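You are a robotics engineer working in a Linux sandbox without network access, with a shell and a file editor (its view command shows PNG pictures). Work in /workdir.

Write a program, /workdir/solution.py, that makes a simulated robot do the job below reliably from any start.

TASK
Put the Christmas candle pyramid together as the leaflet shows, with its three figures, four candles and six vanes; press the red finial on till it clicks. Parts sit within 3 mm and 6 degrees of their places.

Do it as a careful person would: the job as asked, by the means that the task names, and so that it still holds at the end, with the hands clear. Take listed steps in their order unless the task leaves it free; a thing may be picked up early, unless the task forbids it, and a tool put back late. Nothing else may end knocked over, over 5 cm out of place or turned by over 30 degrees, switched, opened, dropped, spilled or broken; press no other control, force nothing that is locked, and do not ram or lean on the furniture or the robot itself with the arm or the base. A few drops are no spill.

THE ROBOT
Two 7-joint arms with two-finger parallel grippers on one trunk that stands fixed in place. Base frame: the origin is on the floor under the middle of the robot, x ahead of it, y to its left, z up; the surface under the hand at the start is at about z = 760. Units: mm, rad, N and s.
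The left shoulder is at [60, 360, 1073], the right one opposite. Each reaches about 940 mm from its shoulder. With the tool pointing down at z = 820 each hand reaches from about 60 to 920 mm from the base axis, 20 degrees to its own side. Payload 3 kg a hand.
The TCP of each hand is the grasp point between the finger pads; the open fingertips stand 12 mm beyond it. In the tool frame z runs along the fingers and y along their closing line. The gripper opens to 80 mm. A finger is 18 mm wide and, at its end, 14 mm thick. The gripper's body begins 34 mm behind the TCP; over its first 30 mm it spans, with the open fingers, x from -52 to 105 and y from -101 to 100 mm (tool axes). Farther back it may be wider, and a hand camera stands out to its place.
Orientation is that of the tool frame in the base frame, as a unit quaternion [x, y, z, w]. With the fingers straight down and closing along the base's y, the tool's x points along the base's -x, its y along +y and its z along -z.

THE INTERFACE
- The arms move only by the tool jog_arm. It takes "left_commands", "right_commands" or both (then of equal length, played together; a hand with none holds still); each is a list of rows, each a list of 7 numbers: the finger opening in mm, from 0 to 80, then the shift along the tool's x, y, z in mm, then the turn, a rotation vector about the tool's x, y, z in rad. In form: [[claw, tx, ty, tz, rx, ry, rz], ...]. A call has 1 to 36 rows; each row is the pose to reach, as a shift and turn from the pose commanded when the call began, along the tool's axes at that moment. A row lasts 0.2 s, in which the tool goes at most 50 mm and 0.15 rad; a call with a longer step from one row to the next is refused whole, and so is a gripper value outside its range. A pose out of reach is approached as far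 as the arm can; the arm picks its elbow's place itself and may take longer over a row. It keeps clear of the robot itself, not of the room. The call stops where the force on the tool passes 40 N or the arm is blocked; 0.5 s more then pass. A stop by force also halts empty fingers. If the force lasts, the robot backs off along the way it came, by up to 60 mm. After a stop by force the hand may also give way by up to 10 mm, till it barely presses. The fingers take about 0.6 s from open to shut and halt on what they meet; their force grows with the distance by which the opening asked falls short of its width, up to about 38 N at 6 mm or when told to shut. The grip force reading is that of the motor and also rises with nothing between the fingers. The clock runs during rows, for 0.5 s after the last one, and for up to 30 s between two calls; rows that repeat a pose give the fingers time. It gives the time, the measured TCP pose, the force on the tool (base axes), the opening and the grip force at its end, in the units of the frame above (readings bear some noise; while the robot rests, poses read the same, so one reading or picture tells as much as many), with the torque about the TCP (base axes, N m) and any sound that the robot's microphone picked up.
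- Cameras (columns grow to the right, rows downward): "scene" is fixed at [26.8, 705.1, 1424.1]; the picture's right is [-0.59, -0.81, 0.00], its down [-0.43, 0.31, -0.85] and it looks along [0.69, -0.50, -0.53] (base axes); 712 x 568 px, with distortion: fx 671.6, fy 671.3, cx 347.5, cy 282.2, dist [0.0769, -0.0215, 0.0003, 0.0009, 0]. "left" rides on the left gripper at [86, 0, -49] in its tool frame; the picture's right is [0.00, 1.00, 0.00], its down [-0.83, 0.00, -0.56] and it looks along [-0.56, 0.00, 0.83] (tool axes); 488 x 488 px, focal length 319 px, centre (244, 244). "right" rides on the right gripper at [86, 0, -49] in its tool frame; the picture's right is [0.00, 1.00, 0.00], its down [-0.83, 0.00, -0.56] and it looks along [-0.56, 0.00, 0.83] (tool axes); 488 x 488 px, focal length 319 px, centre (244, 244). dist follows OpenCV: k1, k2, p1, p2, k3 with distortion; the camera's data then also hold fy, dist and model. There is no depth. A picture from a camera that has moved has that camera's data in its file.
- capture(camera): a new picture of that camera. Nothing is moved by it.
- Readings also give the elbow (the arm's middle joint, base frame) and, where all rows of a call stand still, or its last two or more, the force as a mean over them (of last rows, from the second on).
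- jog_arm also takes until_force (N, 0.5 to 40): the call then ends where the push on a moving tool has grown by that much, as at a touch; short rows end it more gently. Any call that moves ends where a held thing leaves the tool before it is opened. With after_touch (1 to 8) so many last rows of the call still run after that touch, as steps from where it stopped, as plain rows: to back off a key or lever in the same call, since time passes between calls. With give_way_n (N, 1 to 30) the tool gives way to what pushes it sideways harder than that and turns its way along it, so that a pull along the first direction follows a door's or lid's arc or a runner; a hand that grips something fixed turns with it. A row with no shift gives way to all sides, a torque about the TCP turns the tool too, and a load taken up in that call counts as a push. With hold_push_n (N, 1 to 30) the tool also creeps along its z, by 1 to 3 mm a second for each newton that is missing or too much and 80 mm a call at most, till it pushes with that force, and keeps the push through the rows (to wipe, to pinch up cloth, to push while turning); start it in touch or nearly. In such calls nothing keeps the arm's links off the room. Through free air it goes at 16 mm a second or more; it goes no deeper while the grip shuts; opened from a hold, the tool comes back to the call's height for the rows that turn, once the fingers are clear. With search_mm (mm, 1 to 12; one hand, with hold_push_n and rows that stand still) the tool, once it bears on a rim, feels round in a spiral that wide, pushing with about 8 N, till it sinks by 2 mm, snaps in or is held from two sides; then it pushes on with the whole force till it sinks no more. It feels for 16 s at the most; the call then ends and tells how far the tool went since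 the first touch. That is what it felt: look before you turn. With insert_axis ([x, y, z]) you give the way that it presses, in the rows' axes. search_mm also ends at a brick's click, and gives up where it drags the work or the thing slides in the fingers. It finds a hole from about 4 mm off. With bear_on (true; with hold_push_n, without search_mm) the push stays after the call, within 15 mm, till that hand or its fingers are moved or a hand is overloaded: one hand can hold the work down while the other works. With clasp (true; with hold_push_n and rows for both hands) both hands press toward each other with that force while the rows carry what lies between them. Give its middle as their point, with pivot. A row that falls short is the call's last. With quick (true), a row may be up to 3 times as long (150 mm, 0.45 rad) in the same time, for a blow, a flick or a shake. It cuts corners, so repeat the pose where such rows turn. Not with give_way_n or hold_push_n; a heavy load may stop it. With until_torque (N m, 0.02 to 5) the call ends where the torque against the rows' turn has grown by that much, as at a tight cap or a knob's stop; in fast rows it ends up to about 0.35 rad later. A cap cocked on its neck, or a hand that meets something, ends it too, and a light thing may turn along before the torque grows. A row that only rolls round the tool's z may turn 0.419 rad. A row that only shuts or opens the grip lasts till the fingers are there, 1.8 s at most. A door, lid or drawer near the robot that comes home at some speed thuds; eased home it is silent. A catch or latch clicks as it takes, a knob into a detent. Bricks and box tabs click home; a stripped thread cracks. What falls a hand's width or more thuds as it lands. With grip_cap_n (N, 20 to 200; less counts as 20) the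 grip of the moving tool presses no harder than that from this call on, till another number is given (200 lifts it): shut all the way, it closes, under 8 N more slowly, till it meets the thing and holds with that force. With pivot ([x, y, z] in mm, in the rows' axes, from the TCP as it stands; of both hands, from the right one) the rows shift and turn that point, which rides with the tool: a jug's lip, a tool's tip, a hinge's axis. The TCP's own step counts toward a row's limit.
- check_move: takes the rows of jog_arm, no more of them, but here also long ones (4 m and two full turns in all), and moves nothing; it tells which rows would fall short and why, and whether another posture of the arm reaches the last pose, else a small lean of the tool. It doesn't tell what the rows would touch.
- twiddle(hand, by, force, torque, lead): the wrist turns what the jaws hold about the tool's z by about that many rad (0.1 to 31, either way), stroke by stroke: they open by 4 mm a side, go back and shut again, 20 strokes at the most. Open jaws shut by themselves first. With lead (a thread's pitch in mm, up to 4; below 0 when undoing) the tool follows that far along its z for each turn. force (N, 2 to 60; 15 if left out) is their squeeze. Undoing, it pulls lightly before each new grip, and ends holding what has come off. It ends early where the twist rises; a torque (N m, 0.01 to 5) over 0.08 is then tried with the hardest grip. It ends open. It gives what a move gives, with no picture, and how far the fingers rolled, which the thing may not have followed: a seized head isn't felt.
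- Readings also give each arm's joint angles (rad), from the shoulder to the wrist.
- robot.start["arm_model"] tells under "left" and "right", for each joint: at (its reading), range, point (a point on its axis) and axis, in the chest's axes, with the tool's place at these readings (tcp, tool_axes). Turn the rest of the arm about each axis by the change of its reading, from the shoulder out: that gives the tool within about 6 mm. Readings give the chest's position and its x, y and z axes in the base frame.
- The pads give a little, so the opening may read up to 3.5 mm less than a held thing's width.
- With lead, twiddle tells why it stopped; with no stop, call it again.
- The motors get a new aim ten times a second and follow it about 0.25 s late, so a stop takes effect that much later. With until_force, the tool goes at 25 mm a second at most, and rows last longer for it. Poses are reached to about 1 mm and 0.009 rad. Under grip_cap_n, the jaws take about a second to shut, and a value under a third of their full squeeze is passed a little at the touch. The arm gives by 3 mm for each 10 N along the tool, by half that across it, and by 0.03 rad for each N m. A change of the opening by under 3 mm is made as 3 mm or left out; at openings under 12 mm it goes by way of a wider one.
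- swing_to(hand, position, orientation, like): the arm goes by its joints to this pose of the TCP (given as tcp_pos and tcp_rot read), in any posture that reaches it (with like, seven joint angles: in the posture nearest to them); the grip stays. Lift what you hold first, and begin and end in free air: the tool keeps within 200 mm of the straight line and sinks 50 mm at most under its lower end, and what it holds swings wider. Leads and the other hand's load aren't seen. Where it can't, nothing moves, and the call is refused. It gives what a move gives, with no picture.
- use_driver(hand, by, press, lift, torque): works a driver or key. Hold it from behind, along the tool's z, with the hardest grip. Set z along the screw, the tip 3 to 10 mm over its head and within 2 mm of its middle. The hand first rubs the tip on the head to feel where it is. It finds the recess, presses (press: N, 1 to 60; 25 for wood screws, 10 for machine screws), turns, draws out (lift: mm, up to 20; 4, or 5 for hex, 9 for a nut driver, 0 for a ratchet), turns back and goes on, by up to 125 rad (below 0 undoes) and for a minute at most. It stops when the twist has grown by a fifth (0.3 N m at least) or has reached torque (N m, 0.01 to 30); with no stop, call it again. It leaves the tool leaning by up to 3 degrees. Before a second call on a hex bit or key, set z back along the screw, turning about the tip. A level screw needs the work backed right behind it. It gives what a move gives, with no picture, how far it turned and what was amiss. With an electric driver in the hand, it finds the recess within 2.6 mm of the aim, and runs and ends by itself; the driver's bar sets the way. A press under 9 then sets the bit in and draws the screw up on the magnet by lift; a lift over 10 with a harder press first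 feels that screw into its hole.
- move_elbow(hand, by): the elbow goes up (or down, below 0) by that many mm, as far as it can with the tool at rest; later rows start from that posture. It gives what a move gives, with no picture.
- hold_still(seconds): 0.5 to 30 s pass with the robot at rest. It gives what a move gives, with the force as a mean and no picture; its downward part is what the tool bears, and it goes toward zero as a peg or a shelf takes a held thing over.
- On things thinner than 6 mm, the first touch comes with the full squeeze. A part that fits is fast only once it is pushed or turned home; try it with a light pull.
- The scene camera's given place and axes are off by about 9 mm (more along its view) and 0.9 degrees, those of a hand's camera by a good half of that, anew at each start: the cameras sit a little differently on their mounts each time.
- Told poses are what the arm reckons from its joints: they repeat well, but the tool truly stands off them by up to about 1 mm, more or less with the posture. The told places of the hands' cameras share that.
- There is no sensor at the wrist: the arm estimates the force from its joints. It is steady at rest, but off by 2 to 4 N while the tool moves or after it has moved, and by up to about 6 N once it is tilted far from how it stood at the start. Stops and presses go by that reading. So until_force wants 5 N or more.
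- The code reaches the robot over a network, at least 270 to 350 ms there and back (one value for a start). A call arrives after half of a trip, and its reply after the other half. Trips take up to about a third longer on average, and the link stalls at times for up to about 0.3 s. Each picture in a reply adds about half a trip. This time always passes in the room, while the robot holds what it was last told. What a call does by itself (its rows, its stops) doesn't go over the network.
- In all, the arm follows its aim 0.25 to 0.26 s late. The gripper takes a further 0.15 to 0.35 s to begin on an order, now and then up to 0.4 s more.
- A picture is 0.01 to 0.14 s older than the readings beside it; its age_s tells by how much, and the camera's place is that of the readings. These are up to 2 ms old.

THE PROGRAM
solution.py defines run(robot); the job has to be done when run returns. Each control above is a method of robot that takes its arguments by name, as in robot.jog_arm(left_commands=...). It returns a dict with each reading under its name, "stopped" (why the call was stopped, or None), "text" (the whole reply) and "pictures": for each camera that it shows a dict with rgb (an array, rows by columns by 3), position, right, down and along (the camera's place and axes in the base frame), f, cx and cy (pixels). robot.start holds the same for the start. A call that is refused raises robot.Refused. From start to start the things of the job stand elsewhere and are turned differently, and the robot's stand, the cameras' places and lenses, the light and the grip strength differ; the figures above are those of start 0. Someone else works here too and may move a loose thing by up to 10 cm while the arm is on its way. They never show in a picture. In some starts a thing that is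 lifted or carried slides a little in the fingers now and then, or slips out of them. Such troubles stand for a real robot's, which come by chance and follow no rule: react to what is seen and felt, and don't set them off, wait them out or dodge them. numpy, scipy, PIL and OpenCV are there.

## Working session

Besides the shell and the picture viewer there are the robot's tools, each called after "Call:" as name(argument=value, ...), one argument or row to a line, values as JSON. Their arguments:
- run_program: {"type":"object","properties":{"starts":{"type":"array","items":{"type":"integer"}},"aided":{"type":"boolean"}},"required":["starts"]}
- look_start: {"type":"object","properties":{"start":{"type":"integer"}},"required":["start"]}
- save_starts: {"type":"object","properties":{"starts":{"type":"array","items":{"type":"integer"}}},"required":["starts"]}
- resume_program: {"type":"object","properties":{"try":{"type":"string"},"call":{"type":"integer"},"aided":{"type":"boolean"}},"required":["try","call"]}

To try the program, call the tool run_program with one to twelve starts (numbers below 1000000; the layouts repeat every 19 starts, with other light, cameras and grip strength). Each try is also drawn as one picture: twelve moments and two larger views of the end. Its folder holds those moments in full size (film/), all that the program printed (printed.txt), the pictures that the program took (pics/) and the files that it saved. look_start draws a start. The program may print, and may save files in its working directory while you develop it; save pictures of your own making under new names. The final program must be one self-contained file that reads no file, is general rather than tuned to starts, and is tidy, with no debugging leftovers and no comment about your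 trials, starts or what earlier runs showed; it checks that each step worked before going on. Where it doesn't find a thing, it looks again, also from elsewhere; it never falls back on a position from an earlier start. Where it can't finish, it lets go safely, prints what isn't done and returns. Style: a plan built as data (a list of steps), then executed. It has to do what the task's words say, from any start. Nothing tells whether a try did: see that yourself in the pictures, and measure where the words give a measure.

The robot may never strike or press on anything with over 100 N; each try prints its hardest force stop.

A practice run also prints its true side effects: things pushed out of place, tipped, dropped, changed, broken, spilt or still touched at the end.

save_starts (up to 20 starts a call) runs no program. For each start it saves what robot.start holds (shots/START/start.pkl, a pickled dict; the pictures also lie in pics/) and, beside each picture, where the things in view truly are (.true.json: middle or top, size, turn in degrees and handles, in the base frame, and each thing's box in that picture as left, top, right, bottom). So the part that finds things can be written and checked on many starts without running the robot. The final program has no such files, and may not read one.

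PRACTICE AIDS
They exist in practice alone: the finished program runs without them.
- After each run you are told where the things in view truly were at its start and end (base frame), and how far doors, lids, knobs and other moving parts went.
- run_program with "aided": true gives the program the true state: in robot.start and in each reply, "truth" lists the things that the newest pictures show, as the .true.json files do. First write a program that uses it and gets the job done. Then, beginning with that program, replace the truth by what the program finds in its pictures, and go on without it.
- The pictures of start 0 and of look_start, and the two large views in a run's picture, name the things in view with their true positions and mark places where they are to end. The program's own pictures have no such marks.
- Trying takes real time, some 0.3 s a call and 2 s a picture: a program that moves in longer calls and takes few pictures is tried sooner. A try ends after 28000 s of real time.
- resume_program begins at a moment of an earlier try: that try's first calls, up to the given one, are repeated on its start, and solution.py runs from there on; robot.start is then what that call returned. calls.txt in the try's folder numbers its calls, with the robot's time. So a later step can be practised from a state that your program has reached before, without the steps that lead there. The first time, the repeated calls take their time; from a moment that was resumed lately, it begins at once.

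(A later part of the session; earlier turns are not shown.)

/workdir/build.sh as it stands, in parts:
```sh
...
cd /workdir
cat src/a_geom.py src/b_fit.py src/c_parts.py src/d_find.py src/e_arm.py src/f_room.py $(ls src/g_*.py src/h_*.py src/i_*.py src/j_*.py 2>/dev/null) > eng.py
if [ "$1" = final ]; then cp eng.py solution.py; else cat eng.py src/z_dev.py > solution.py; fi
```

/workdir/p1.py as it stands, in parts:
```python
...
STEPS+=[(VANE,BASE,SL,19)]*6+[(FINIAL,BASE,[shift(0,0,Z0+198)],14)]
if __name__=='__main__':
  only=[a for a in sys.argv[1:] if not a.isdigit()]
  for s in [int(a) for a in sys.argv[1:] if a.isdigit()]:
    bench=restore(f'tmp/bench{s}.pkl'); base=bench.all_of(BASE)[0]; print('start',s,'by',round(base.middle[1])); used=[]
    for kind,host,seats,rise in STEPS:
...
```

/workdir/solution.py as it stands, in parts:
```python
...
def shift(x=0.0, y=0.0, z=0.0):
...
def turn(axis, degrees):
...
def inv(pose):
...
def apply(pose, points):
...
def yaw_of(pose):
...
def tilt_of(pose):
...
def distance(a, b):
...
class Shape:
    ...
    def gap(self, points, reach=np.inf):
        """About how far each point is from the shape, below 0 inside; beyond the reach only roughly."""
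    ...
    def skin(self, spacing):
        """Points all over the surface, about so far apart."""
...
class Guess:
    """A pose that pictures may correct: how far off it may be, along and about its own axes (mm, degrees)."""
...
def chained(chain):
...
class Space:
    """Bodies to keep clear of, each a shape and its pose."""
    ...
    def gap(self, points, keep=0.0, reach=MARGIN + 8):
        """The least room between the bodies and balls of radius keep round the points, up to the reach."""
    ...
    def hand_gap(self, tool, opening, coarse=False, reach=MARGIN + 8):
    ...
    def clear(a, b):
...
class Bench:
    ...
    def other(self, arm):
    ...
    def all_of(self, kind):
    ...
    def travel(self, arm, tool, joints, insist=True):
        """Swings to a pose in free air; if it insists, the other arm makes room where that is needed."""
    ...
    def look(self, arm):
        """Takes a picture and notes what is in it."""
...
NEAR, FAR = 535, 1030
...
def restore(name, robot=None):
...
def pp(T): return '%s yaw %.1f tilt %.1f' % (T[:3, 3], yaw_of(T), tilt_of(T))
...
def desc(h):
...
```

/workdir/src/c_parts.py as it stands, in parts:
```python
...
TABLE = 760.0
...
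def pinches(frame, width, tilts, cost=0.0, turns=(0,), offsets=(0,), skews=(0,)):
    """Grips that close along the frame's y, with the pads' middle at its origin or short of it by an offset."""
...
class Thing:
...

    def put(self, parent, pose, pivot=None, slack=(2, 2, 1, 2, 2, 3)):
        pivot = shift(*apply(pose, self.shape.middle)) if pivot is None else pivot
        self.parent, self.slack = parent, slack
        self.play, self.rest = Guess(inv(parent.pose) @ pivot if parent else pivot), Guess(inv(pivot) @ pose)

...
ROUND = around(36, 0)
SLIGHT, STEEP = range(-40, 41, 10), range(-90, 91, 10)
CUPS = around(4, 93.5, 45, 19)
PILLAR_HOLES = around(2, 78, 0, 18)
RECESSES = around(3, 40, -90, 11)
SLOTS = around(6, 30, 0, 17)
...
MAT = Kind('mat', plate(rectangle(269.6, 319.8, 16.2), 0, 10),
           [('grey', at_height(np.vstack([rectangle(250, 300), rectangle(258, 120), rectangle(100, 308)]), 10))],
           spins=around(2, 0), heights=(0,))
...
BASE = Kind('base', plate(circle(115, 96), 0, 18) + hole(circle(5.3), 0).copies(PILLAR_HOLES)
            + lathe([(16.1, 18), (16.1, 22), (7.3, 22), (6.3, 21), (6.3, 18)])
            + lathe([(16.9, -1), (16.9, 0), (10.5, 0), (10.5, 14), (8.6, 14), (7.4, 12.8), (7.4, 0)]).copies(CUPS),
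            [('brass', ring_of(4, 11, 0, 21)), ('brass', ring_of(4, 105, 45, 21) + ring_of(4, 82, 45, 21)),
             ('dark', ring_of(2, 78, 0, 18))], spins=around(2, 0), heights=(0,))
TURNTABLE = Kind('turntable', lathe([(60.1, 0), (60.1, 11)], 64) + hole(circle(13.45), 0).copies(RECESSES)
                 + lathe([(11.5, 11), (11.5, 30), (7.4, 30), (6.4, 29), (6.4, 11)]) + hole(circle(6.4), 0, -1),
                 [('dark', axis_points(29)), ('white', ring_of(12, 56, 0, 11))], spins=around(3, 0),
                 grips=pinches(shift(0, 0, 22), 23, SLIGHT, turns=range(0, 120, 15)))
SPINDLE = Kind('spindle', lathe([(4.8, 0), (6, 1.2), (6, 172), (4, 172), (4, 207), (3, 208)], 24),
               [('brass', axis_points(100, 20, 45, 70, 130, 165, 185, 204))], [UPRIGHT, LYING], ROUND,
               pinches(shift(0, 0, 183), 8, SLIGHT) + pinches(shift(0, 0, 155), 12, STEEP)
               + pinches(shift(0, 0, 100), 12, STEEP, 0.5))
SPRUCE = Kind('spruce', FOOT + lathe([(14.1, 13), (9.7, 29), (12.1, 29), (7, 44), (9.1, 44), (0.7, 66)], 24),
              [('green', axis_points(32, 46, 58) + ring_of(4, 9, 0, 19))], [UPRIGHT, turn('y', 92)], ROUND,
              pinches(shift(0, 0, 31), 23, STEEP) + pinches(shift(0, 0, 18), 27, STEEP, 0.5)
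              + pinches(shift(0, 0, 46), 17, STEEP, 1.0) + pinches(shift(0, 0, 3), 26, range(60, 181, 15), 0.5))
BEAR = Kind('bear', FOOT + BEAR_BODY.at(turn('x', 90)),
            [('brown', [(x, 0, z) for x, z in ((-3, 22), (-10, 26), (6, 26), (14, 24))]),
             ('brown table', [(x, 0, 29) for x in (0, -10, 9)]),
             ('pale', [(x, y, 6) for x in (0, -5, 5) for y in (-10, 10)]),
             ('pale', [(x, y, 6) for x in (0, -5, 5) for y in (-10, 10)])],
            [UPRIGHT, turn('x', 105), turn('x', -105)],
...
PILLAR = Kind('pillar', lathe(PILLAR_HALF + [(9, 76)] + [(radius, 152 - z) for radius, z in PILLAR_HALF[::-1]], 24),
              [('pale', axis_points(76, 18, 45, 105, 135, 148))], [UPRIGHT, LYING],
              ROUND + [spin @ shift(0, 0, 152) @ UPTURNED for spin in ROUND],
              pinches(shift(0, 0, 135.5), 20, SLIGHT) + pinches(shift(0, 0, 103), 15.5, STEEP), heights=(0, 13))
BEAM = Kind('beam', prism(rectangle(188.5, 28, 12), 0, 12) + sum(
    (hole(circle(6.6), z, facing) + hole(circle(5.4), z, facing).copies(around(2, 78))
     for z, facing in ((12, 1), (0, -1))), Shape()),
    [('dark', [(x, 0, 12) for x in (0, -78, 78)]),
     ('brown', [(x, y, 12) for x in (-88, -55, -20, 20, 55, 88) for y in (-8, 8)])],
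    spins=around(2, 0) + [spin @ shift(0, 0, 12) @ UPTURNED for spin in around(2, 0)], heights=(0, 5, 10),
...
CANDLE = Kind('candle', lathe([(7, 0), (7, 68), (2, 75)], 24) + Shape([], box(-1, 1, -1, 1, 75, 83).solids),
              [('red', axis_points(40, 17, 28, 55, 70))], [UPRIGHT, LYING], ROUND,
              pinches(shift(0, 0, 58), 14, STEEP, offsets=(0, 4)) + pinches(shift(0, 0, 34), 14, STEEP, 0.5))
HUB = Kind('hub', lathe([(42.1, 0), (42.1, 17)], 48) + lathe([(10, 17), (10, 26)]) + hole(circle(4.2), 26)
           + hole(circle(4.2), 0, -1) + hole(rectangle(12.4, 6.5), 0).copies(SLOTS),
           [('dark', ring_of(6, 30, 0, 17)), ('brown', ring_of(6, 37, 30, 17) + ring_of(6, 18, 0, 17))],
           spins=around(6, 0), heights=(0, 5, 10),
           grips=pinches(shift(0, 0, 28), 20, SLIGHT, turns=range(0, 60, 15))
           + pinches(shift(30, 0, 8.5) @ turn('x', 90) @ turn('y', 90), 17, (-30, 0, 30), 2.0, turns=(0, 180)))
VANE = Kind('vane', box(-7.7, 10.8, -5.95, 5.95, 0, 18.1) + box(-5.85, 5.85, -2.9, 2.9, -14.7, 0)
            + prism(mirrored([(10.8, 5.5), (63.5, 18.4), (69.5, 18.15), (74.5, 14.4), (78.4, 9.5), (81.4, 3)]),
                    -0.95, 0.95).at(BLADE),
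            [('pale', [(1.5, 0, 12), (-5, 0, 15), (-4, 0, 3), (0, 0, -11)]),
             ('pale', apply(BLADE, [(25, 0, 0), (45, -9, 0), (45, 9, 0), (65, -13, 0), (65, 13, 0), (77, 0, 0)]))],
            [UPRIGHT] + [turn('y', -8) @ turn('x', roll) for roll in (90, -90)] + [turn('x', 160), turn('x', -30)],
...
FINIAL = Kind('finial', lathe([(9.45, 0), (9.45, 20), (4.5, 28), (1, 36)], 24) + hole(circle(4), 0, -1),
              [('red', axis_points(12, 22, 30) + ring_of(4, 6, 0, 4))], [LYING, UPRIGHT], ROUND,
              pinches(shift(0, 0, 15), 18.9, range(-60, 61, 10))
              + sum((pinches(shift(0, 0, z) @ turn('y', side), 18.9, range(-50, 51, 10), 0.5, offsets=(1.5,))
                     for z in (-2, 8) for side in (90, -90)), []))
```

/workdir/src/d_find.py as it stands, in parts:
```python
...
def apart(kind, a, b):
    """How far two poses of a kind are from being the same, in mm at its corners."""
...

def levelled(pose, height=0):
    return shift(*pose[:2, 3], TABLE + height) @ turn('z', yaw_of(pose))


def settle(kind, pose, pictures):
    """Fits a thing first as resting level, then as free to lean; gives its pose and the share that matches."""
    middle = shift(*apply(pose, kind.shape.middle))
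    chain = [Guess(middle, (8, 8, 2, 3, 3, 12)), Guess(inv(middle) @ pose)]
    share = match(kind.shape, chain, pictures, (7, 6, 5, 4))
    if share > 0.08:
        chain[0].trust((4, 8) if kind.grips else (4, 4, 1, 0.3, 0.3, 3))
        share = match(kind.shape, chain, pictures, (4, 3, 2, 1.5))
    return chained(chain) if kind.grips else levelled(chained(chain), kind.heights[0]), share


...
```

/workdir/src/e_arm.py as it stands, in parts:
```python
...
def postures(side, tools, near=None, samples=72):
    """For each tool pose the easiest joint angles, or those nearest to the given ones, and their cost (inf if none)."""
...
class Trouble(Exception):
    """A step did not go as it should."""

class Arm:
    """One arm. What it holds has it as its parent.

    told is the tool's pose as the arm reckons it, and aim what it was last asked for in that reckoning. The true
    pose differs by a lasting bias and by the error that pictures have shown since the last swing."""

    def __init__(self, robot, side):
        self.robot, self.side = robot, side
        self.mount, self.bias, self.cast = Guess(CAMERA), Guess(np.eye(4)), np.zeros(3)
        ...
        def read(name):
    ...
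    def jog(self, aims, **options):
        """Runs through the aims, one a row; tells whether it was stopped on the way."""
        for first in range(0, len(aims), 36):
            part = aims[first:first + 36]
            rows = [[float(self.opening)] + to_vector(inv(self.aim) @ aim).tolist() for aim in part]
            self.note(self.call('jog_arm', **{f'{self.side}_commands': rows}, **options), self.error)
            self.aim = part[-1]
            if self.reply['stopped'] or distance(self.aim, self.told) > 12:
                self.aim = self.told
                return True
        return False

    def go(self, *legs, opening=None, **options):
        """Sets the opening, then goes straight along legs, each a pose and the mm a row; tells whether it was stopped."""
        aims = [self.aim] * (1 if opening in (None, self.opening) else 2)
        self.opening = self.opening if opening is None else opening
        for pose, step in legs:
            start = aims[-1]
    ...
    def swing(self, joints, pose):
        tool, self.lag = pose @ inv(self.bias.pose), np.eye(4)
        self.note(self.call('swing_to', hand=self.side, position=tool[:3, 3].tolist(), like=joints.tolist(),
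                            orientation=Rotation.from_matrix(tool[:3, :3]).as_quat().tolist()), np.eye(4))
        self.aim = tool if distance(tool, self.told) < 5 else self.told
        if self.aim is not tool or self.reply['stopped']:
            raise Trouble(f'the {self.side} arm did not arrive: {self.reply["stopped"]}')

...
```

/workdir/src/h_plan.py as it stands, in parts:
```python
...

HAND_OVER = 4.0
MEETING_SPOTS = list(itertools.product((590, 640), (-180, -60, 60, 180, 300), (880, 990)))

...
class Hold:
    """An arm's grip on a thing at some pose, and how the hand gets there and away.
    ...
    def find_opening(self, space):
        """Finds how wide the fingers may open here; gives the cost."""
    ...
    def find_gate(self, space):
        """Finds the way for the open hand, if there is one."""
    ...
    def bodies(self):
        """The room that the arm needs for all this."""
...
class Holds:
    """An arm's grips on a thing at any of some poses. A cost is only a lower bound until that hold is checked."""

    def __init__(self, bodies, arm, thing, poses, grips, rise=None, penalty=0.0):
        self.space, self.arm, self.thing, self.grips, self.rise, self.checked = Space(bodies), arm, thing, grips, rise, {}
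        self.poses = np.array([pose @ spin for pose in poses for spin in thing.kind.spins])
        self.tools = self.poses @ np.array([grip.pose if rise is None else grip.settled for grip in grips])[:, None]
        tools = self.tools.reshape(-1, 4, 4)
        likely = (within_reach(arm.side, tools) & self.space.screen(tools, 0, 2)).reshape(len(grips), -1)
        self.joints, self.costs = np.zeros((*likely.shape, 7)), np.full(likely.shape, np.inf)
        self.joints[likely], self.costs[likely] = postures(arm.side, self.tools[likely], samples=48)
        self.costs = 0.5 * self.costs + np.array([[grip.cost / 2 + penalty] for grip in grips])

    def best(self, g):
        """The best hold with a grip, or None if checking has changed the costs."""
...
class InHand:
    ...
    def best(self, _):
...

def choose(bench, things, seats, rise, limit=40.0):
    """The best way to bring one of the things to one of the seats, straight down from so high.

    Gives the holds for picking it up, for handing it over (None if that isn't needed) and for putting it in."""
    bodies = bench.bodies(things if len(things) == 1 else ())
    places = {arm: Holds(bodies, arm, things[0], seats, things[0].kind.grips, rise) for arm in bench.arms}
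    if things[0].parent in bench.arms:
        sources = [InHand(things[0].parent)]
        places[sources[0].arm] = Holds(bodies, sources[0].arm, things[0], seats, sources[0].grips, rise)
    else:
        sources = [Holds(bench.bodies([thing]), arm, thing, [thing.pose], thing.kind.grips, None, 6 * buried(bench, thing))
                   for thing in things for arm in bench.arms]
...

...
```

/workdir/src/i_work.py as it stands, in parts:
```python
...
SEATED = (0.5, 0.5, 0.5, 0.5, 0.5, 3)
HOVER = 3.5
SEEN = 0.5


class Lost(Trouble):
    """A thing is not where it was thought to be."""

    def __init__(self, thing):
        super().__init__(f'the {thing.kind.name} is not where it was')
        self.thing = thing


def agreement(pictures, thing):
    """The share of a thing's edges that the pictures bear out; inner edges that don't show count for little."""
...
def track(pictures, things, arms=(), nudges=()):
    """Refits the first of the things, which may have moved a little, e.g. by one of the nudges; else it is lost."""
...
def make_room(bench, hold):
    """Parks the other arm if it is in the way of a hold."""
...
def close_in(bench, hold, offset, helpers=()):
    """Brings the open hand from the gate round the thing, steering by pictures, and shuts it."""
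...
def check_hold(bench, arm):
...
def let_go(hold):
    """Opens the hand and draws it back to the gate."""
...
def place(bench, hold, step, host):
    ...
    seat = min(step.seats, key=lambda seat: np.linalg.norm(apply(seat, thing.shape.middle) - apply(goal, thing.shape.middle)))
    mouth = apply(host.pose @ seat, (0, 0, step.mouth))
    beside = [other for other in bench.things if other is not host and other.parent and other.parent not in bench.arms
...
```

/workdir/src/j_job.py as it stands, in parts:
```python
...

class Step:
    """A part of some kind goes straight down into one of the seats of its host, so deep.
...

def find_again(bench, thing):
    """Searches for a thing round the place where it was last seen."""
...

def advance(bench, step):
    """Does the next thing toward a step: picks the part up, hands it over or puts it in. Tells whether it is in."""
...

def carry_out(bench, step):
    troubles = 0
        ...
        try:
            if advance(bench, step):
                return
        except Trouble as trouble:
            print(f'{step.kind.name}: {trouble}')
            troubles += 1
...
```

View /workdir/tmp/a.png

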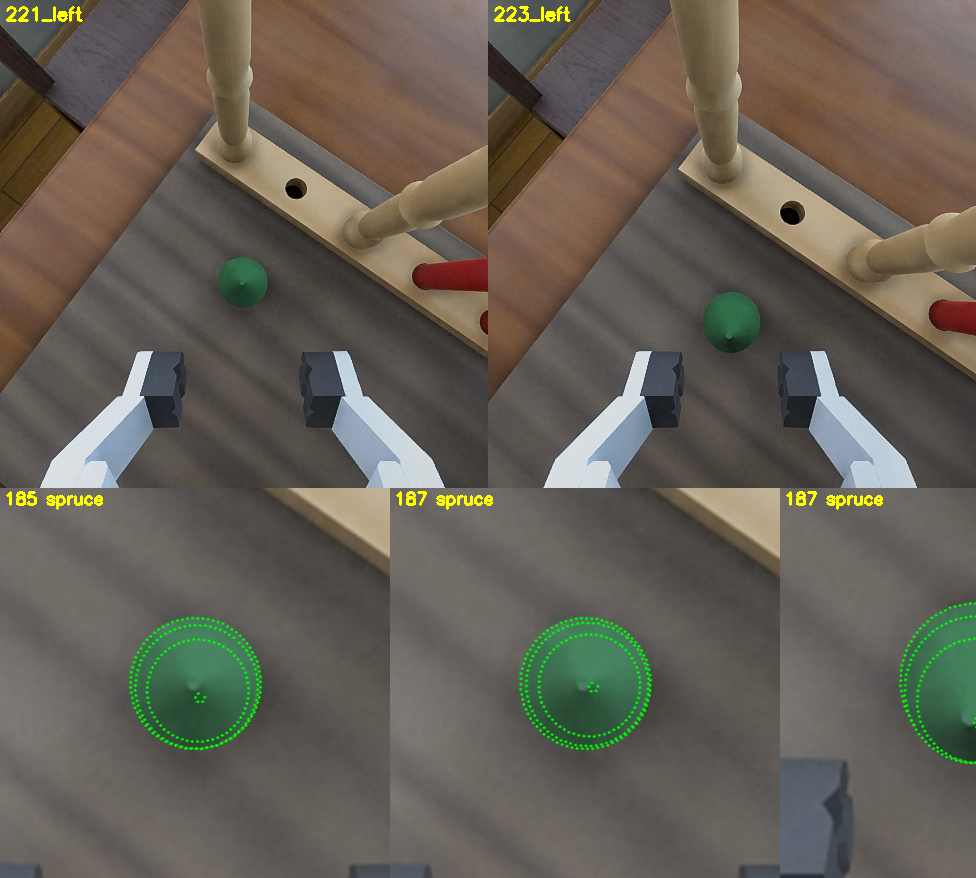

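```bash
cd /workdir && python - <<'E'
p='src/c_parts.py'; s=open(p).read()
old=s[s.index("              pinches(shift(0, 0, 31), 23, STEEP)"):s.index("BEAR = Kind")]
s=s.replace(old,"              pinches(shift(0, 0, 32), 23.5, STEEP) + pinches(shift(0, 0, 17.5), 27.5, STEEP, 0.5))\n")
s=s.replace("slack=(2, 2, 1, 2, 2, 3)","slack=(2, 2, 0.6, 1.5, 1.5, 3)")
open(p,'w').write(s)

p='src/d_find.py'; s=open(p).read()
s=s.replace("return chained(chain) if kind.grips else levelled(chained(chain), kind.heights[0]), share","return grounded(kind, chained(chain)), share")
old=s[s.index("def levelled"):s.index("def settle")]
s=s.replace(old,'''def grounded(kind, pose):
    """Takes out the error in height of a thing that rests on the table or a mat; what isn't a part lies level too."""
    if not kind.grips:
        return shift(*pose[:2, 3], TABLE + kind.heights[0]) @ turn('z', yaw_of(pose)) @ kind.rests[0]
    lowest = apply(pose, kind.shape.corners)[:, 2].min() - TABLE
    error = min((lowest - height for height in kind.heights if height != 5), key=abs)
    return shift(0, 0, -error) @ pose if abs(error) < 3.5 else pose


''')
open(p,'w').write(s)

p='src/e_arm.py'; s=open(p).read()
s=s.replace('''class Arm:''','''class Lost(Trouble):
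    """A thing is not where it was thought to be."""

    def __init__(self, thing):
        super().__init__(f'the {thing.kind.name} is not where it was')
        self.thing = thing


class Arm:''')
s=s.replace('''                self.aim = self.told
                return True
        return False
''','''                self.aim = self.told
                self.check_load()
                return True
        return False

    def check_load(self):
        if self.held and 'left the tool' in str(self.reply['stopped']):
            raise Lost(self.held)
''')
s=s.replace('''        if self.aim is not tool or''','''        self.check_load()
        if self.aim is not tool or''')
open(p,'w').write(s)

p='src/i_work.py'; s=open(p).read()
old=s[s.index("class Lost"):s.index("def agreement")]
s=s.replace(old,"")
s=s.replace("mouth = apply(host.pose @ seat, (0, 0, step.mouth))","mouth = apply(host.pose @ seat, (0, 0, step.mouth))")
s+='''

def put_down(bench, hold):
    """Lays the held thing on the table."""
    arm, thing = hold.arm, hold.thing
    make_room(bench, hold)
    bench.travel(arm, *hold.outlet)
    check_hold(bench, arm)
    tool = hold.pose @ inv(thing.pose) @ arm.pose
    arm.line((shift(0, 0, HOVER + 2) @ tool, 8))
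    arm.go((shift(0, 0, -1) @ tool, 1.2), until_force=6)
    thing.put(None, thing.pose)
    let_go(hold)
    track([bench.look(arm)], [thing])


def turn_by(bench, host, degrees):
    """Turns the turntable or the hub about the spindle, by a thing that sits in it."""
    hold, arc = choose_crank(bench, host, degrees)
    arm, rider = hold.arm, hold.thing
    seated = (host, rider.play, rider.rest, rider.slack)
    make_room(bench, hold)
    make_room(bench, arc[-1])
    close_in(bench, hold, inv(rider.pose) @ hold.tool)
    rider.parent, rider.play, rider.rest, rider.slack = seated
    arm.held, start, tool = None, host.pose, arm.pose
    arm.go(*[(start @ turn('z', angle) @ inv(start) @ tool, 6) for angle in np.linspace(0, degrees, len(arc))[1:]],
           until_force=12)
    host.put(host.parent, start @ turn('z', yaw_of(arm.pose @ inv(tool))), start, host.slack)
    let_go(arc[-1])
    track([bench.look(arm)], [host] + [thing for thing in bench.things if thing.parent is host], [arm])
'''
open(p,'w').write(s)

p='src/h_plan.py'; s=open(p).read()
s=s.replace('''rise=None, penalty=0.0):''','''rise=None, penalties=0.0):''')
s=s.replace("self.costs = 0.5 * self.costs + np.array([[grip.cost / 2 + penalty] for grip in grips])","self.costs = (0.5 * self.costs + np.array([[grip.cost / 2] for grip in grips])\n                      + np.repeat(np.broadcast_to(penalties, len(poses)), len(thing.kind.spins)))")
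s=s.replace("def choose(bench, things, seats, rise, limit=40.0):","def choose(bench, things, seats, rise, penalties=0.0, limit=30.0):")
s=s.replace("things[0].kind.grips, rise) for arm","things[0].kind.grips, rise, penalties) for arm").replace("sources[0].grips, rise)","sources[0].grips, rise, penalties)")
s+='''

def choose_crank(bench, host, degrees):
    """The best hold on a thing in the host for turning that by so much, and the holds along the way."""
    riders = [thing for thing in bench.things if thing.parent is host]
    fixed = bench.bodies(riders + [host])
    sources = [Holds(bench.bodies([rider]), arm, rider, [rider.pose], rider.kind.grips) for rider in riders for arm in bench.arms]
    moves = [host.pose @ turn('z', angle) @ inv(host.pose) for angle in np.linspace(0, degrees, int(abs(degrees) / 6) + 2)]
    while True:
        source = min(sources, key=lambda source: source.costs.min())
        if source.costs.min() > 12:
            raise Trouble(f'there is no way to turn the {host.kind.name}')
        g, k = np.unravel_index(source.costs.argmin(), source.costs.shape)
        arc = [source.best(g)]
        if not arc[0]:
            continue
        source.costs[g, k], (hold,) = np.inf, arc
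        for move in moves[1:]:
            (joints,), (cost,) = postures(hold.arm.side, move @ hold.tool, arc[-1].joints)
            if (cost > 6 or np.abs(joints - arc[-1].joints).max() > 0.35
                    or Space(fixed).hand_gap(move @ hold.tool, hold.opening, reach=3) < 1):
                break
            arc.append(Hold(hold.arm, hold.thing, hold.grip, move @ hold.pose, move @ hold.tool, joints))
        else:
            space = Space(fixed + [(thing.shape, moves[-1] @ thing.pose) for thing in riders + [host] if thing is not hold.thing])
            if arc[-1].find_opening(space) < np.inf and arc[-1].find_gate(space):
                return hold, arc


def free_spots(bench, thing):
    """Poses in which a thing could rest on the table or a mat, well clear of all else, the handiest first."""
    mats, middle = bench.all_of(MAT), bench.all_of(BASE)[0].middle
    others = Space([(other.shape, other.pose) for other in bench.things if other is not thing and other.kind is not MAT])
    found = []
    for (k, rest), x, y in itertools.product(enumerate(thing.kind.rests), (590, 630, 670), range(-420, 421, 60)):
        for yaw in range(0, 1 if k == 0 and len(thing.kind.spins) >= len(ROUND) else 360, 45):
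            pose = turn('z', yaw) @ rest
            pose = shift(x, middle[1] + y, TABLE) @ shift(*-apply(pose, thing.shape.middle)[:2]) @ pose
            points = apply(pose, thing.shape.skin(12))
            over = np.min([mat.shape.gap(apply(inv(mat.pose), points * (1, 1, 0) + (0, 0, TABLE + 5))) for mat in mats], axis=0)
            if (over.max() < -4 or over.min() > 8) and points[:, 0].min() > NEAR + 25:
                pose = shift(0, 0, 10 * (over.max() < 0)) @ pose
                room = others.gap(apply(pose, thing.shape.skin(12)), reach=70)
                if room > 25:
                    found.append((k - room / 40 + abs(middle[1] + y) / 300, len(found), pose))
    return [pose for _, _, pose in sorted(found)]


@contextlib.contextmanager
def supposing(thing, parent, pose):
    """Lets a thing be somewhere else while a plan is tried out."""
    before = dict(vars(thing))
    thing.put(parent, pose)
    try:
        yield
    finally:
        vars(thing).update(before)


def choose_detour(bench, things, seats, rise):
    """A way to lay one of the things down so that it can then be taken to one of the seats."""
    for thing in things:
        spots = free_spots(bench, thing)
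        for _ in range(12):
            way = spots and choose(bench, [thing], spots[:60], HOVER, np.arange(len(spots[:60])) / 30)
            if not way:
                spots = spots[60:]
                continue
            with supposing(thing, None, way[3].pose):
                if choose(bench, [thing], seats, rise):
                    return way
            spots = [spot for spot in spots if apart(thing.kind, shift(*way[3].pose[:3, 3] - spot[:3, 3]) @ spot, way[3].pose) > 5
                     or distance(spot, way[3].pose) > 130]
    return None
'''
s=s.replace("HAND_OVER = 4.0","HAND_OVER = 4.0\nHOVER = 3.5")
open(p,'w').write(s)
s=open('src/i_work.py').read().replace("HOVER = 3.5\n",""); open('src/i_work.py','w').write(s)

p='src/j_job.py'; s=open(p).read()
old=s[s.index("class Step"):s.index("def find_again")]
new='''class Put:
    """A part of some kind goes straight down into a free one of the seats of its host, so deep.

    It has to be lined up within so many mm; mouth is the height over the seat at which it is watched.
    Seats with a penalty are taken only if need be."""

    def __init__(self, kind, host, seats, depth, within, mouth=None, penalties=None):
        self.kind, self.host, self.seats, self.depth, self.within = kind, host, seats, depth, within
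        self.mouth = depth + 3 if mouth is None else mouth
        self.penalties = penalties or [0] * len(seats)
        self.name = f'put a {kind.name} on the {host.name}'

    def free_seats(self, bench):
        """The seats that are still empty, in the base frame, and their penalties."""
        host = bench.all_of(self.host)[0]
        taken = [thing.middle for thing in bench.things if thing.parent is host and thing.kind.grips]
        seats = [host.pose @ seat for seat in self.seats]
        return zip(*[(seat, penalty) for seat, penalty in zip(seats, self.penalties)
                     if all(np.linalg.norm(apply(seat, self.kind.shape.middle) - middle) > 19 for middle in taken)])

    def way(self, bench, things):
        seats, penalties = self.free_seats(bench)
        return choose(bench, things, seats, self.depth + HOVER, penalties)

    def advance(self, bench):
        """Does the next thing toward this step; tells whether that was the last."""
        host, held = bench.all_of(self.host)[0], [arm.held for arm in bench.arms if arm.held]
        things = held or [thing for thing in bench.all_of(self.kind) if not thing.parent]
        way = self.way(bench, things)
        if not way and self.host is HUB and not held:
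            for degrees in (60, -60, 120, -120, 180):
                with supposing(host, host.parent, host.pose @ turn('z', degrees)):
                    way = self.way(bench, things)
                if way:
                    turn_by(bench, host, np.clip(degrees, -60, 60))
                    return False
        detour = not way and choose_detour(bench, things, list(self.free_seats(bench))[0], self.depth + HOVER)
        if not way and not detour:
            raise Trouble(f'there is no way to {self.name}')
        _, source, passing, target = way or detour
        if not held:
            pick(bench, source)
        elif passing:
            hand_over(bench, *passing)
        elif detour:
            put_down(bench, target)
        else:
            place(bench, target, self, host)
            return True
        return False


class Turn:
    """The turntable or the hub is turned to stand as the leaflet shows it: with what isn't a spruce in front."""

    def __init__(self, kind):
        self.kind, self.name = kind, f'turn the {kind.name} as drawn'

    def advance(self, bench):
        host, base = bench.all_of(self.kind)[0], bench.all_of(BASE)[0]
        spruces = [thing.middle for thing in bench.all_of(SPRUCE) if thing.parent is host]
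        degrees = min((yaw_of(inv(host.pose @ spin) @ base.pose) for spin in self.kind.spins if all(
            np.linalg.norm(apply(host.pose @ spin @ RECESSES[0], (0, 0, 27)) - spruce) > 20 for spruce in spruces)), key=abs)
        if abs(degrees) > 3:
            turn_by(bench, host, np.clip(degrees, -60, 60))
        return abs(degrees) <= 3


Z0 = 6
FIGURE_SEATS = [recess @ shift(0, 0, -6) @ turn('z', 90) for recess in RECESSES]
PLAN = [
    Put(TURNTABLE, BASE, [shift(0, 0, 22)], depth=0, within=0.5),
    Put(SPINDLE, BASE, [shift(0, 0, Z0)], depth=46, within=0.9),
    *[Put(SPRUCE, TURNTABLE, FIGURE_SEATS, depth=6, within=0.3, penalties=(6, 0, 2))] * 2,
    Turn(TURNTABLE),
    Put(BEAR, TURNTABLE, FIGURE_SEATS, depth=6, within=0.3),
    *[Put(PILLAR, BASE, [seat @ shift(0, 0, -11)], depth=11, within=0.6) for seat in PILLAR_HOLES],
    Put(BEAM, BASE, [shift(0, 0, 148)], depth=66, within=0.25),
    *[Put(CANDLE, BASE, [CUPS[k]], depth=14, within=0.6) for k in (0, 1, 3, 2)],
    Put(HUB, SPINDLE, [shift(0, 0, 172)], depth=36, within=0.45),
    *[Put(VANE, HUB, SLOTS, depth=14.7, within=0.15, mouth=3)] * 6,
    Put(FINIAL, SPINDLE, [shift(0, 0, 198)], depth=10, within=0.35),
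    Turn(HUB),
    Turn(TURNTABLE),
]


'''
s=s.replace(old,new)
old=s[s.index("def advance(bench, step)"):s.index("def carry_out")]
s=s.replace(old,"").replace("if advance(bench, step):","if step.advance(bench):").replace("print(f'{step.kind.name}: {trouble}')","print(f'{step.name}: {trouble}')")
open(p,'w').write(s)
E
cat > p2.py <<'E'
"""Runs PLAN offline on a detected world with ideal actions."""
from devlib import *
import solution as S
out=[]
def hold_(h): h.arm.chain=[Guess(h.tool@inv(h.arm.bias.pose)),h.arm.bias]; h.arm.width=h.grip.width-1; h.arm.held=h.thing; h.thing.put(h.arm,h.arm.pose@inv(h.grip.settled))
def pick(bench,h): out.append('(%d,%d t%d) '%(*h.thing.middle[:2],tilt_of(h.thing.pose))+desc(h)); hold_(h)
def hand_over(bench,g,t): out.append('=> '+desc(t)); g.arm.held=None; hold_(t)
def put_down(bench,h): out.append('DOWN (%d,%d t%d)'%(*h.pose[:2,3],tilt_of(h.pose))); h.arm.held=None; h.thing.put(None,h.pose)
def place(bench,h,step,host):
    d=h.pose[:3,3]-bench.things[0].middle; z=h.tool[:3,2]
    out.append('-> az%d lean %d/%d o%d'%(np.degrees(np.arctan2(d[1],d[0]))%360,np.degrees(np.arccos(-z[2])),np.degrees(np.arctan2(-z[1],-z[0]))%360,h.opening-h.grip.width)); h.arm.held=None
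    seat=min(step.seats,key=lambda s:np.linalg.norm(apply(host.pose@s,h.thing.shape.middle)-apply(h.pose,h.thing.shape.middle))); h.thing.put(host,host.pose@seat)
def turn_by(bench,host,deg):
    h,arc=choose_crank(bench,host,deg); out.append('CRANK %d '%deg+desc(h)); host.put(host.parent,host.pose@turn('z',deg))
for f in (pick,hand_over,put_down,place,turn_by): setattr(S,f.__name__,f)
def simulate(bench,only=(),short=False):
    for step in PLAN:
        t=time.time(); out.clear()
        try:
            if only and step.kind.name not in only: raise Trouble('skip')
            for _ in range(9):
                if step.advance(bench): break
            else: raise Trouble('LOOP')
        except Trouble as e:
            out.append('FAIL '+str(e))
            if isinstance(step,Put):
                th=([a.held for a in bench.arms if a.held]+[x for x in bench.all_of(step.kind) if not x.parent])[0]; out.append(pp(th.pose))
                th.put(bench.all_of(step.host)[0],list(step.free_seats(bench))[0][-1])
                for a in bench.arms: a.held=None
        line=' '.join(out)
        if out and 'skip' not in line and not (short and len(out)==2 and 'FAIL' not in line): print('%-9s %2.0fs'%(step.kind.name,time.time()-t),line,flush=True)
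if __name__=='__main__':
  for s in [a for a in sys.argv[1:] if a[0].isdigit()]:
    bench=restore(f'tmp/bench{s}.pkl' if s.isdigit() else f'runs/{s}/ck00.pkl'); bench=bench[0] if type(bench) is tuple else bench
    for t in bench.things: t.put(None,grounded(t.kind,t.pose))
    print('start',s,'by',round(bench.things[0].middle[1])); simulate(bench,[a for a in sys.argv[1:] if a[0].isalpha()],'-s' in sys.argv)
E
./build.sh; export OMP_NUM_THREADS=1; (timeout 550 python p2.py 25 -s > tmp/o1.txt 2>&1 &); timeout 550 python p2.py 015_start23; cat tmp/o1.txt
```

```text
start 015_start23 by 19
turntable  0s (707,242 t0) l[w23 o39 at [ 0  0 25] lean 10 az 136] -> az0 lean 9/134 o16
spindle    1s (854,405 t0) l[w8 o24 at [ -1   0 186] lean 10 az 179] -> az0 lean 9/149 o16
spruce     1s (667,432 t0) l[w24 o40 at [-1  0 35] lean 21 az 95] -> az59 lean 19/109 o16
spruce     1s (792,399 t0) l[w24 o40 at [ 1  0 35] lean 20 az 186] -> az179 lean 19/219 o16
turntable  1s CRANK -60 l[w24 o40 at [ 1  0 35] lean 20 az 220] CRANK -59 l[w24 o40 at [-2  0 35] lean 30 az 130]
bear       0s (586,153 t0) l[w33 o49 at [ 1 -2 27] lean 30 az 16] -> az179 lean 29/179 o16
pillar     1s (855,361 t0) l[w20 o36 at [ -1   0 139] lean 20 az 174] -> az269 lean 19/109 o16
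pillar     0s (854,449 t0) l[w20 o36 at [ -1   0 139] lean 10 az 174] -> az89 lean 9/129 o16
beam       0s (637,-333 t0) r[w28 o44 at [-61   0  14] lean 10 az 269] -> az0 lean 10/269 o16
candle     4s (854,318 t1) l[w14 o30 at [ 3  0 36] lean 60 az 144] => r[w14 o30 at [ 7  0 61] lean 85 az 257] -> az314 lean 69/264 o16
candle    74s FAIL there is no way to put a candle on the base [855.58 274.61 770.12] yaw -11.2 tilt 1.0
candle     0s (855,230 t0) l[w14 o30 at [-1  0 61] lean 20 az 128] -> az224 lean 19/164 o16
candle     0s (855,186 t0) l[w14 o30 at [-1  0 61] lean 19 az 128] -> az134 lean 19/134 o16
hub        0s (673,-170 t0) r[w20 o36 at [-1  0 31] lean 10 az 268] -> az0 lean 10/209 o16
vane       0s (804,-258 t2) r[w12 o28 at [ 0  0 15] lean 2 az 357] -> az209 lean 0/268 o15
vane       0s (806,-207 t2) r[w12 o28 at [-1  0 15] lean 17 az 178] -> az29 lean 20/209 o15
vane       2s (803,-309 t2) r[w12 o28 at [ 1  0 15] lean 12 az 356] -> az269 lean 10/269 o5
vane       1s (598,-7 t90) r[w33 o49 at [ 3 -8  2] lean 12 az 111] => l[w2 o18 at [52  0 12] lean 33 az 101] -> az89 lean 90/89 o15
vane       2s (702,-270 t73) r[w33 o49 at [ 0 -9  4] lean 4 az 244] => l[w2 o18 at [61 -2 11] lean 67 az 110] -> az149 lean 104/123 o15
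vane       1s CRANK 60 l[w2 o18 at [61  2 12] lean 76 az 176] (704,-478 t76) r[w33 o49 at [ 0 -9  4] lean 4 az 274] => l[w2 o18 at [59  3 13] lean 91 az 113] -> az29 lean 61/102 o15
finial    10s FAIL there is no way to put a finial on the spindle [ 904.04 -185.05  769.27] yaw 146.9 tilt 78.8
start 25 by 20
bear       3s (748,347 t0) l[w33 o49 at [ 1  0 28] lean 0 az 45] DOWN (589,-39 t0) (590,-40 t0) r[w33 o49 at [ 1 -2 27] lean 30 az 225] -> az179 lean 29/179 o16
/workdir/p2.py:11: RuntimeWarning: invalid value encountered in arccos
  out.append('-> az%d lean %d/%d o%d'%(np.degrees(np.arctan2(d[1],d[0]))%360,np.degrees(np.arccos(-z[2])),np.degrees(np.arctan2(-z[1],-z[0]))%360,h.opening-h.grip.width)); h.arm.held=None
Traceback (most recent call last):
  File "/workdir/p2.py", line 36, in <module>
    print('start',s,'by',round(bench.things[0].middle[1])); simulate(bench,[a for a in sys.argv[1:] if a[0].isalpha()],'-s' in sys.argv)
                                                            ~~~~~~~~^^^^^^^^^^^^^^^^^^^^^^^^^^^^^^^^^^^^^^^^^^^^^^^^^^^^^^^^^^^^^^^^^^^^
  File "/workdir/p2.py", line 22, in simulate
    if step.advance(bench): break
       ~~~~~~~~~~~~^^^^^^^
  File "/workdir/solution.py", line 1872, in advance
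    place(bench, target, self, host)
    ~~~~~^^^^^^^^^^^^^^^^^^^^^^^^^^^
  File "/workdir/p2.py", line 11, in place
    out.append('-> az%d lean %d/%d o%d'%(np.degrees(np.arctan2(d[1],d[0]))%360,np.degrees(np.arccos(-z[2])),np.degrees(np.arctan2(-z[1],-z[0]))%360,h.opening-h.grip.width)); h.arm.held=None
               ~~~~~~~~~~~~~~~~~~~~~~~~^~~~~~~~~~~~~~~~~~~~~~~~~~~~~~~~~~~~~~~~~~~~~~~~~~~~~~~~~~~~~~~~~~~~~~~~~~~~~~~~~~~~~~~~~~~~~~~~~~~~~~~~~~~~~~~~~~~~~~~~~~~~~~~~~~~~
ValueError: cannot convert float NaN to integer
```

```bash
cd /workdir && ls && wc -l src/* && cat build.sh
```

```text
ba.py
build.sh
c1.py
c2.py
c3.py
c4.py
c5.py
c6.py
c7.py
cal_t.py
cal_t2.py
dev.json
devlib.py
dv.py
dv2.py
eng.py
f1.py
f2.py
f3.py
f4.py
lens_t.py
m1.py
m2.py
m3.py
m4.py
p1.py
p2.py
pics
runs
shots
solution.py
src
start0
t1.py
t2.py
t3.py
tmp
tools_montage.py
   207 src/a_geom.py
   165 src/b_fit.py
    37 src/base0.py
   174 src/c_parts.py
   199 src/d_find.py
    23 src/e1.py
    46 src/e2.py
   209 src/e_arm.py
   239 src/f_room.py
   147 src/g_survey.py
   280 src/h_plan.py
   200 src/i_work.py
   118 src/j_job.py
    38 src/kin.py
   170 src/z_dev.py
  2252 total
#!/bin/bash
# usage: build.sh [final]
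cd /workdir
cat src/a_geom.py src/b_fit.py src/c_parts.py src/d_find.py src/e_arm.py src/f_room.py $(ls src/g_*.py src/h_*.py src/i_*.py src/j_*.py 2>/dev/null) > eng.py
if [ "$1" = final ]; then cp eng.py solution.py; else cat eng.py src/z_dev.py > solution.py; fi
```

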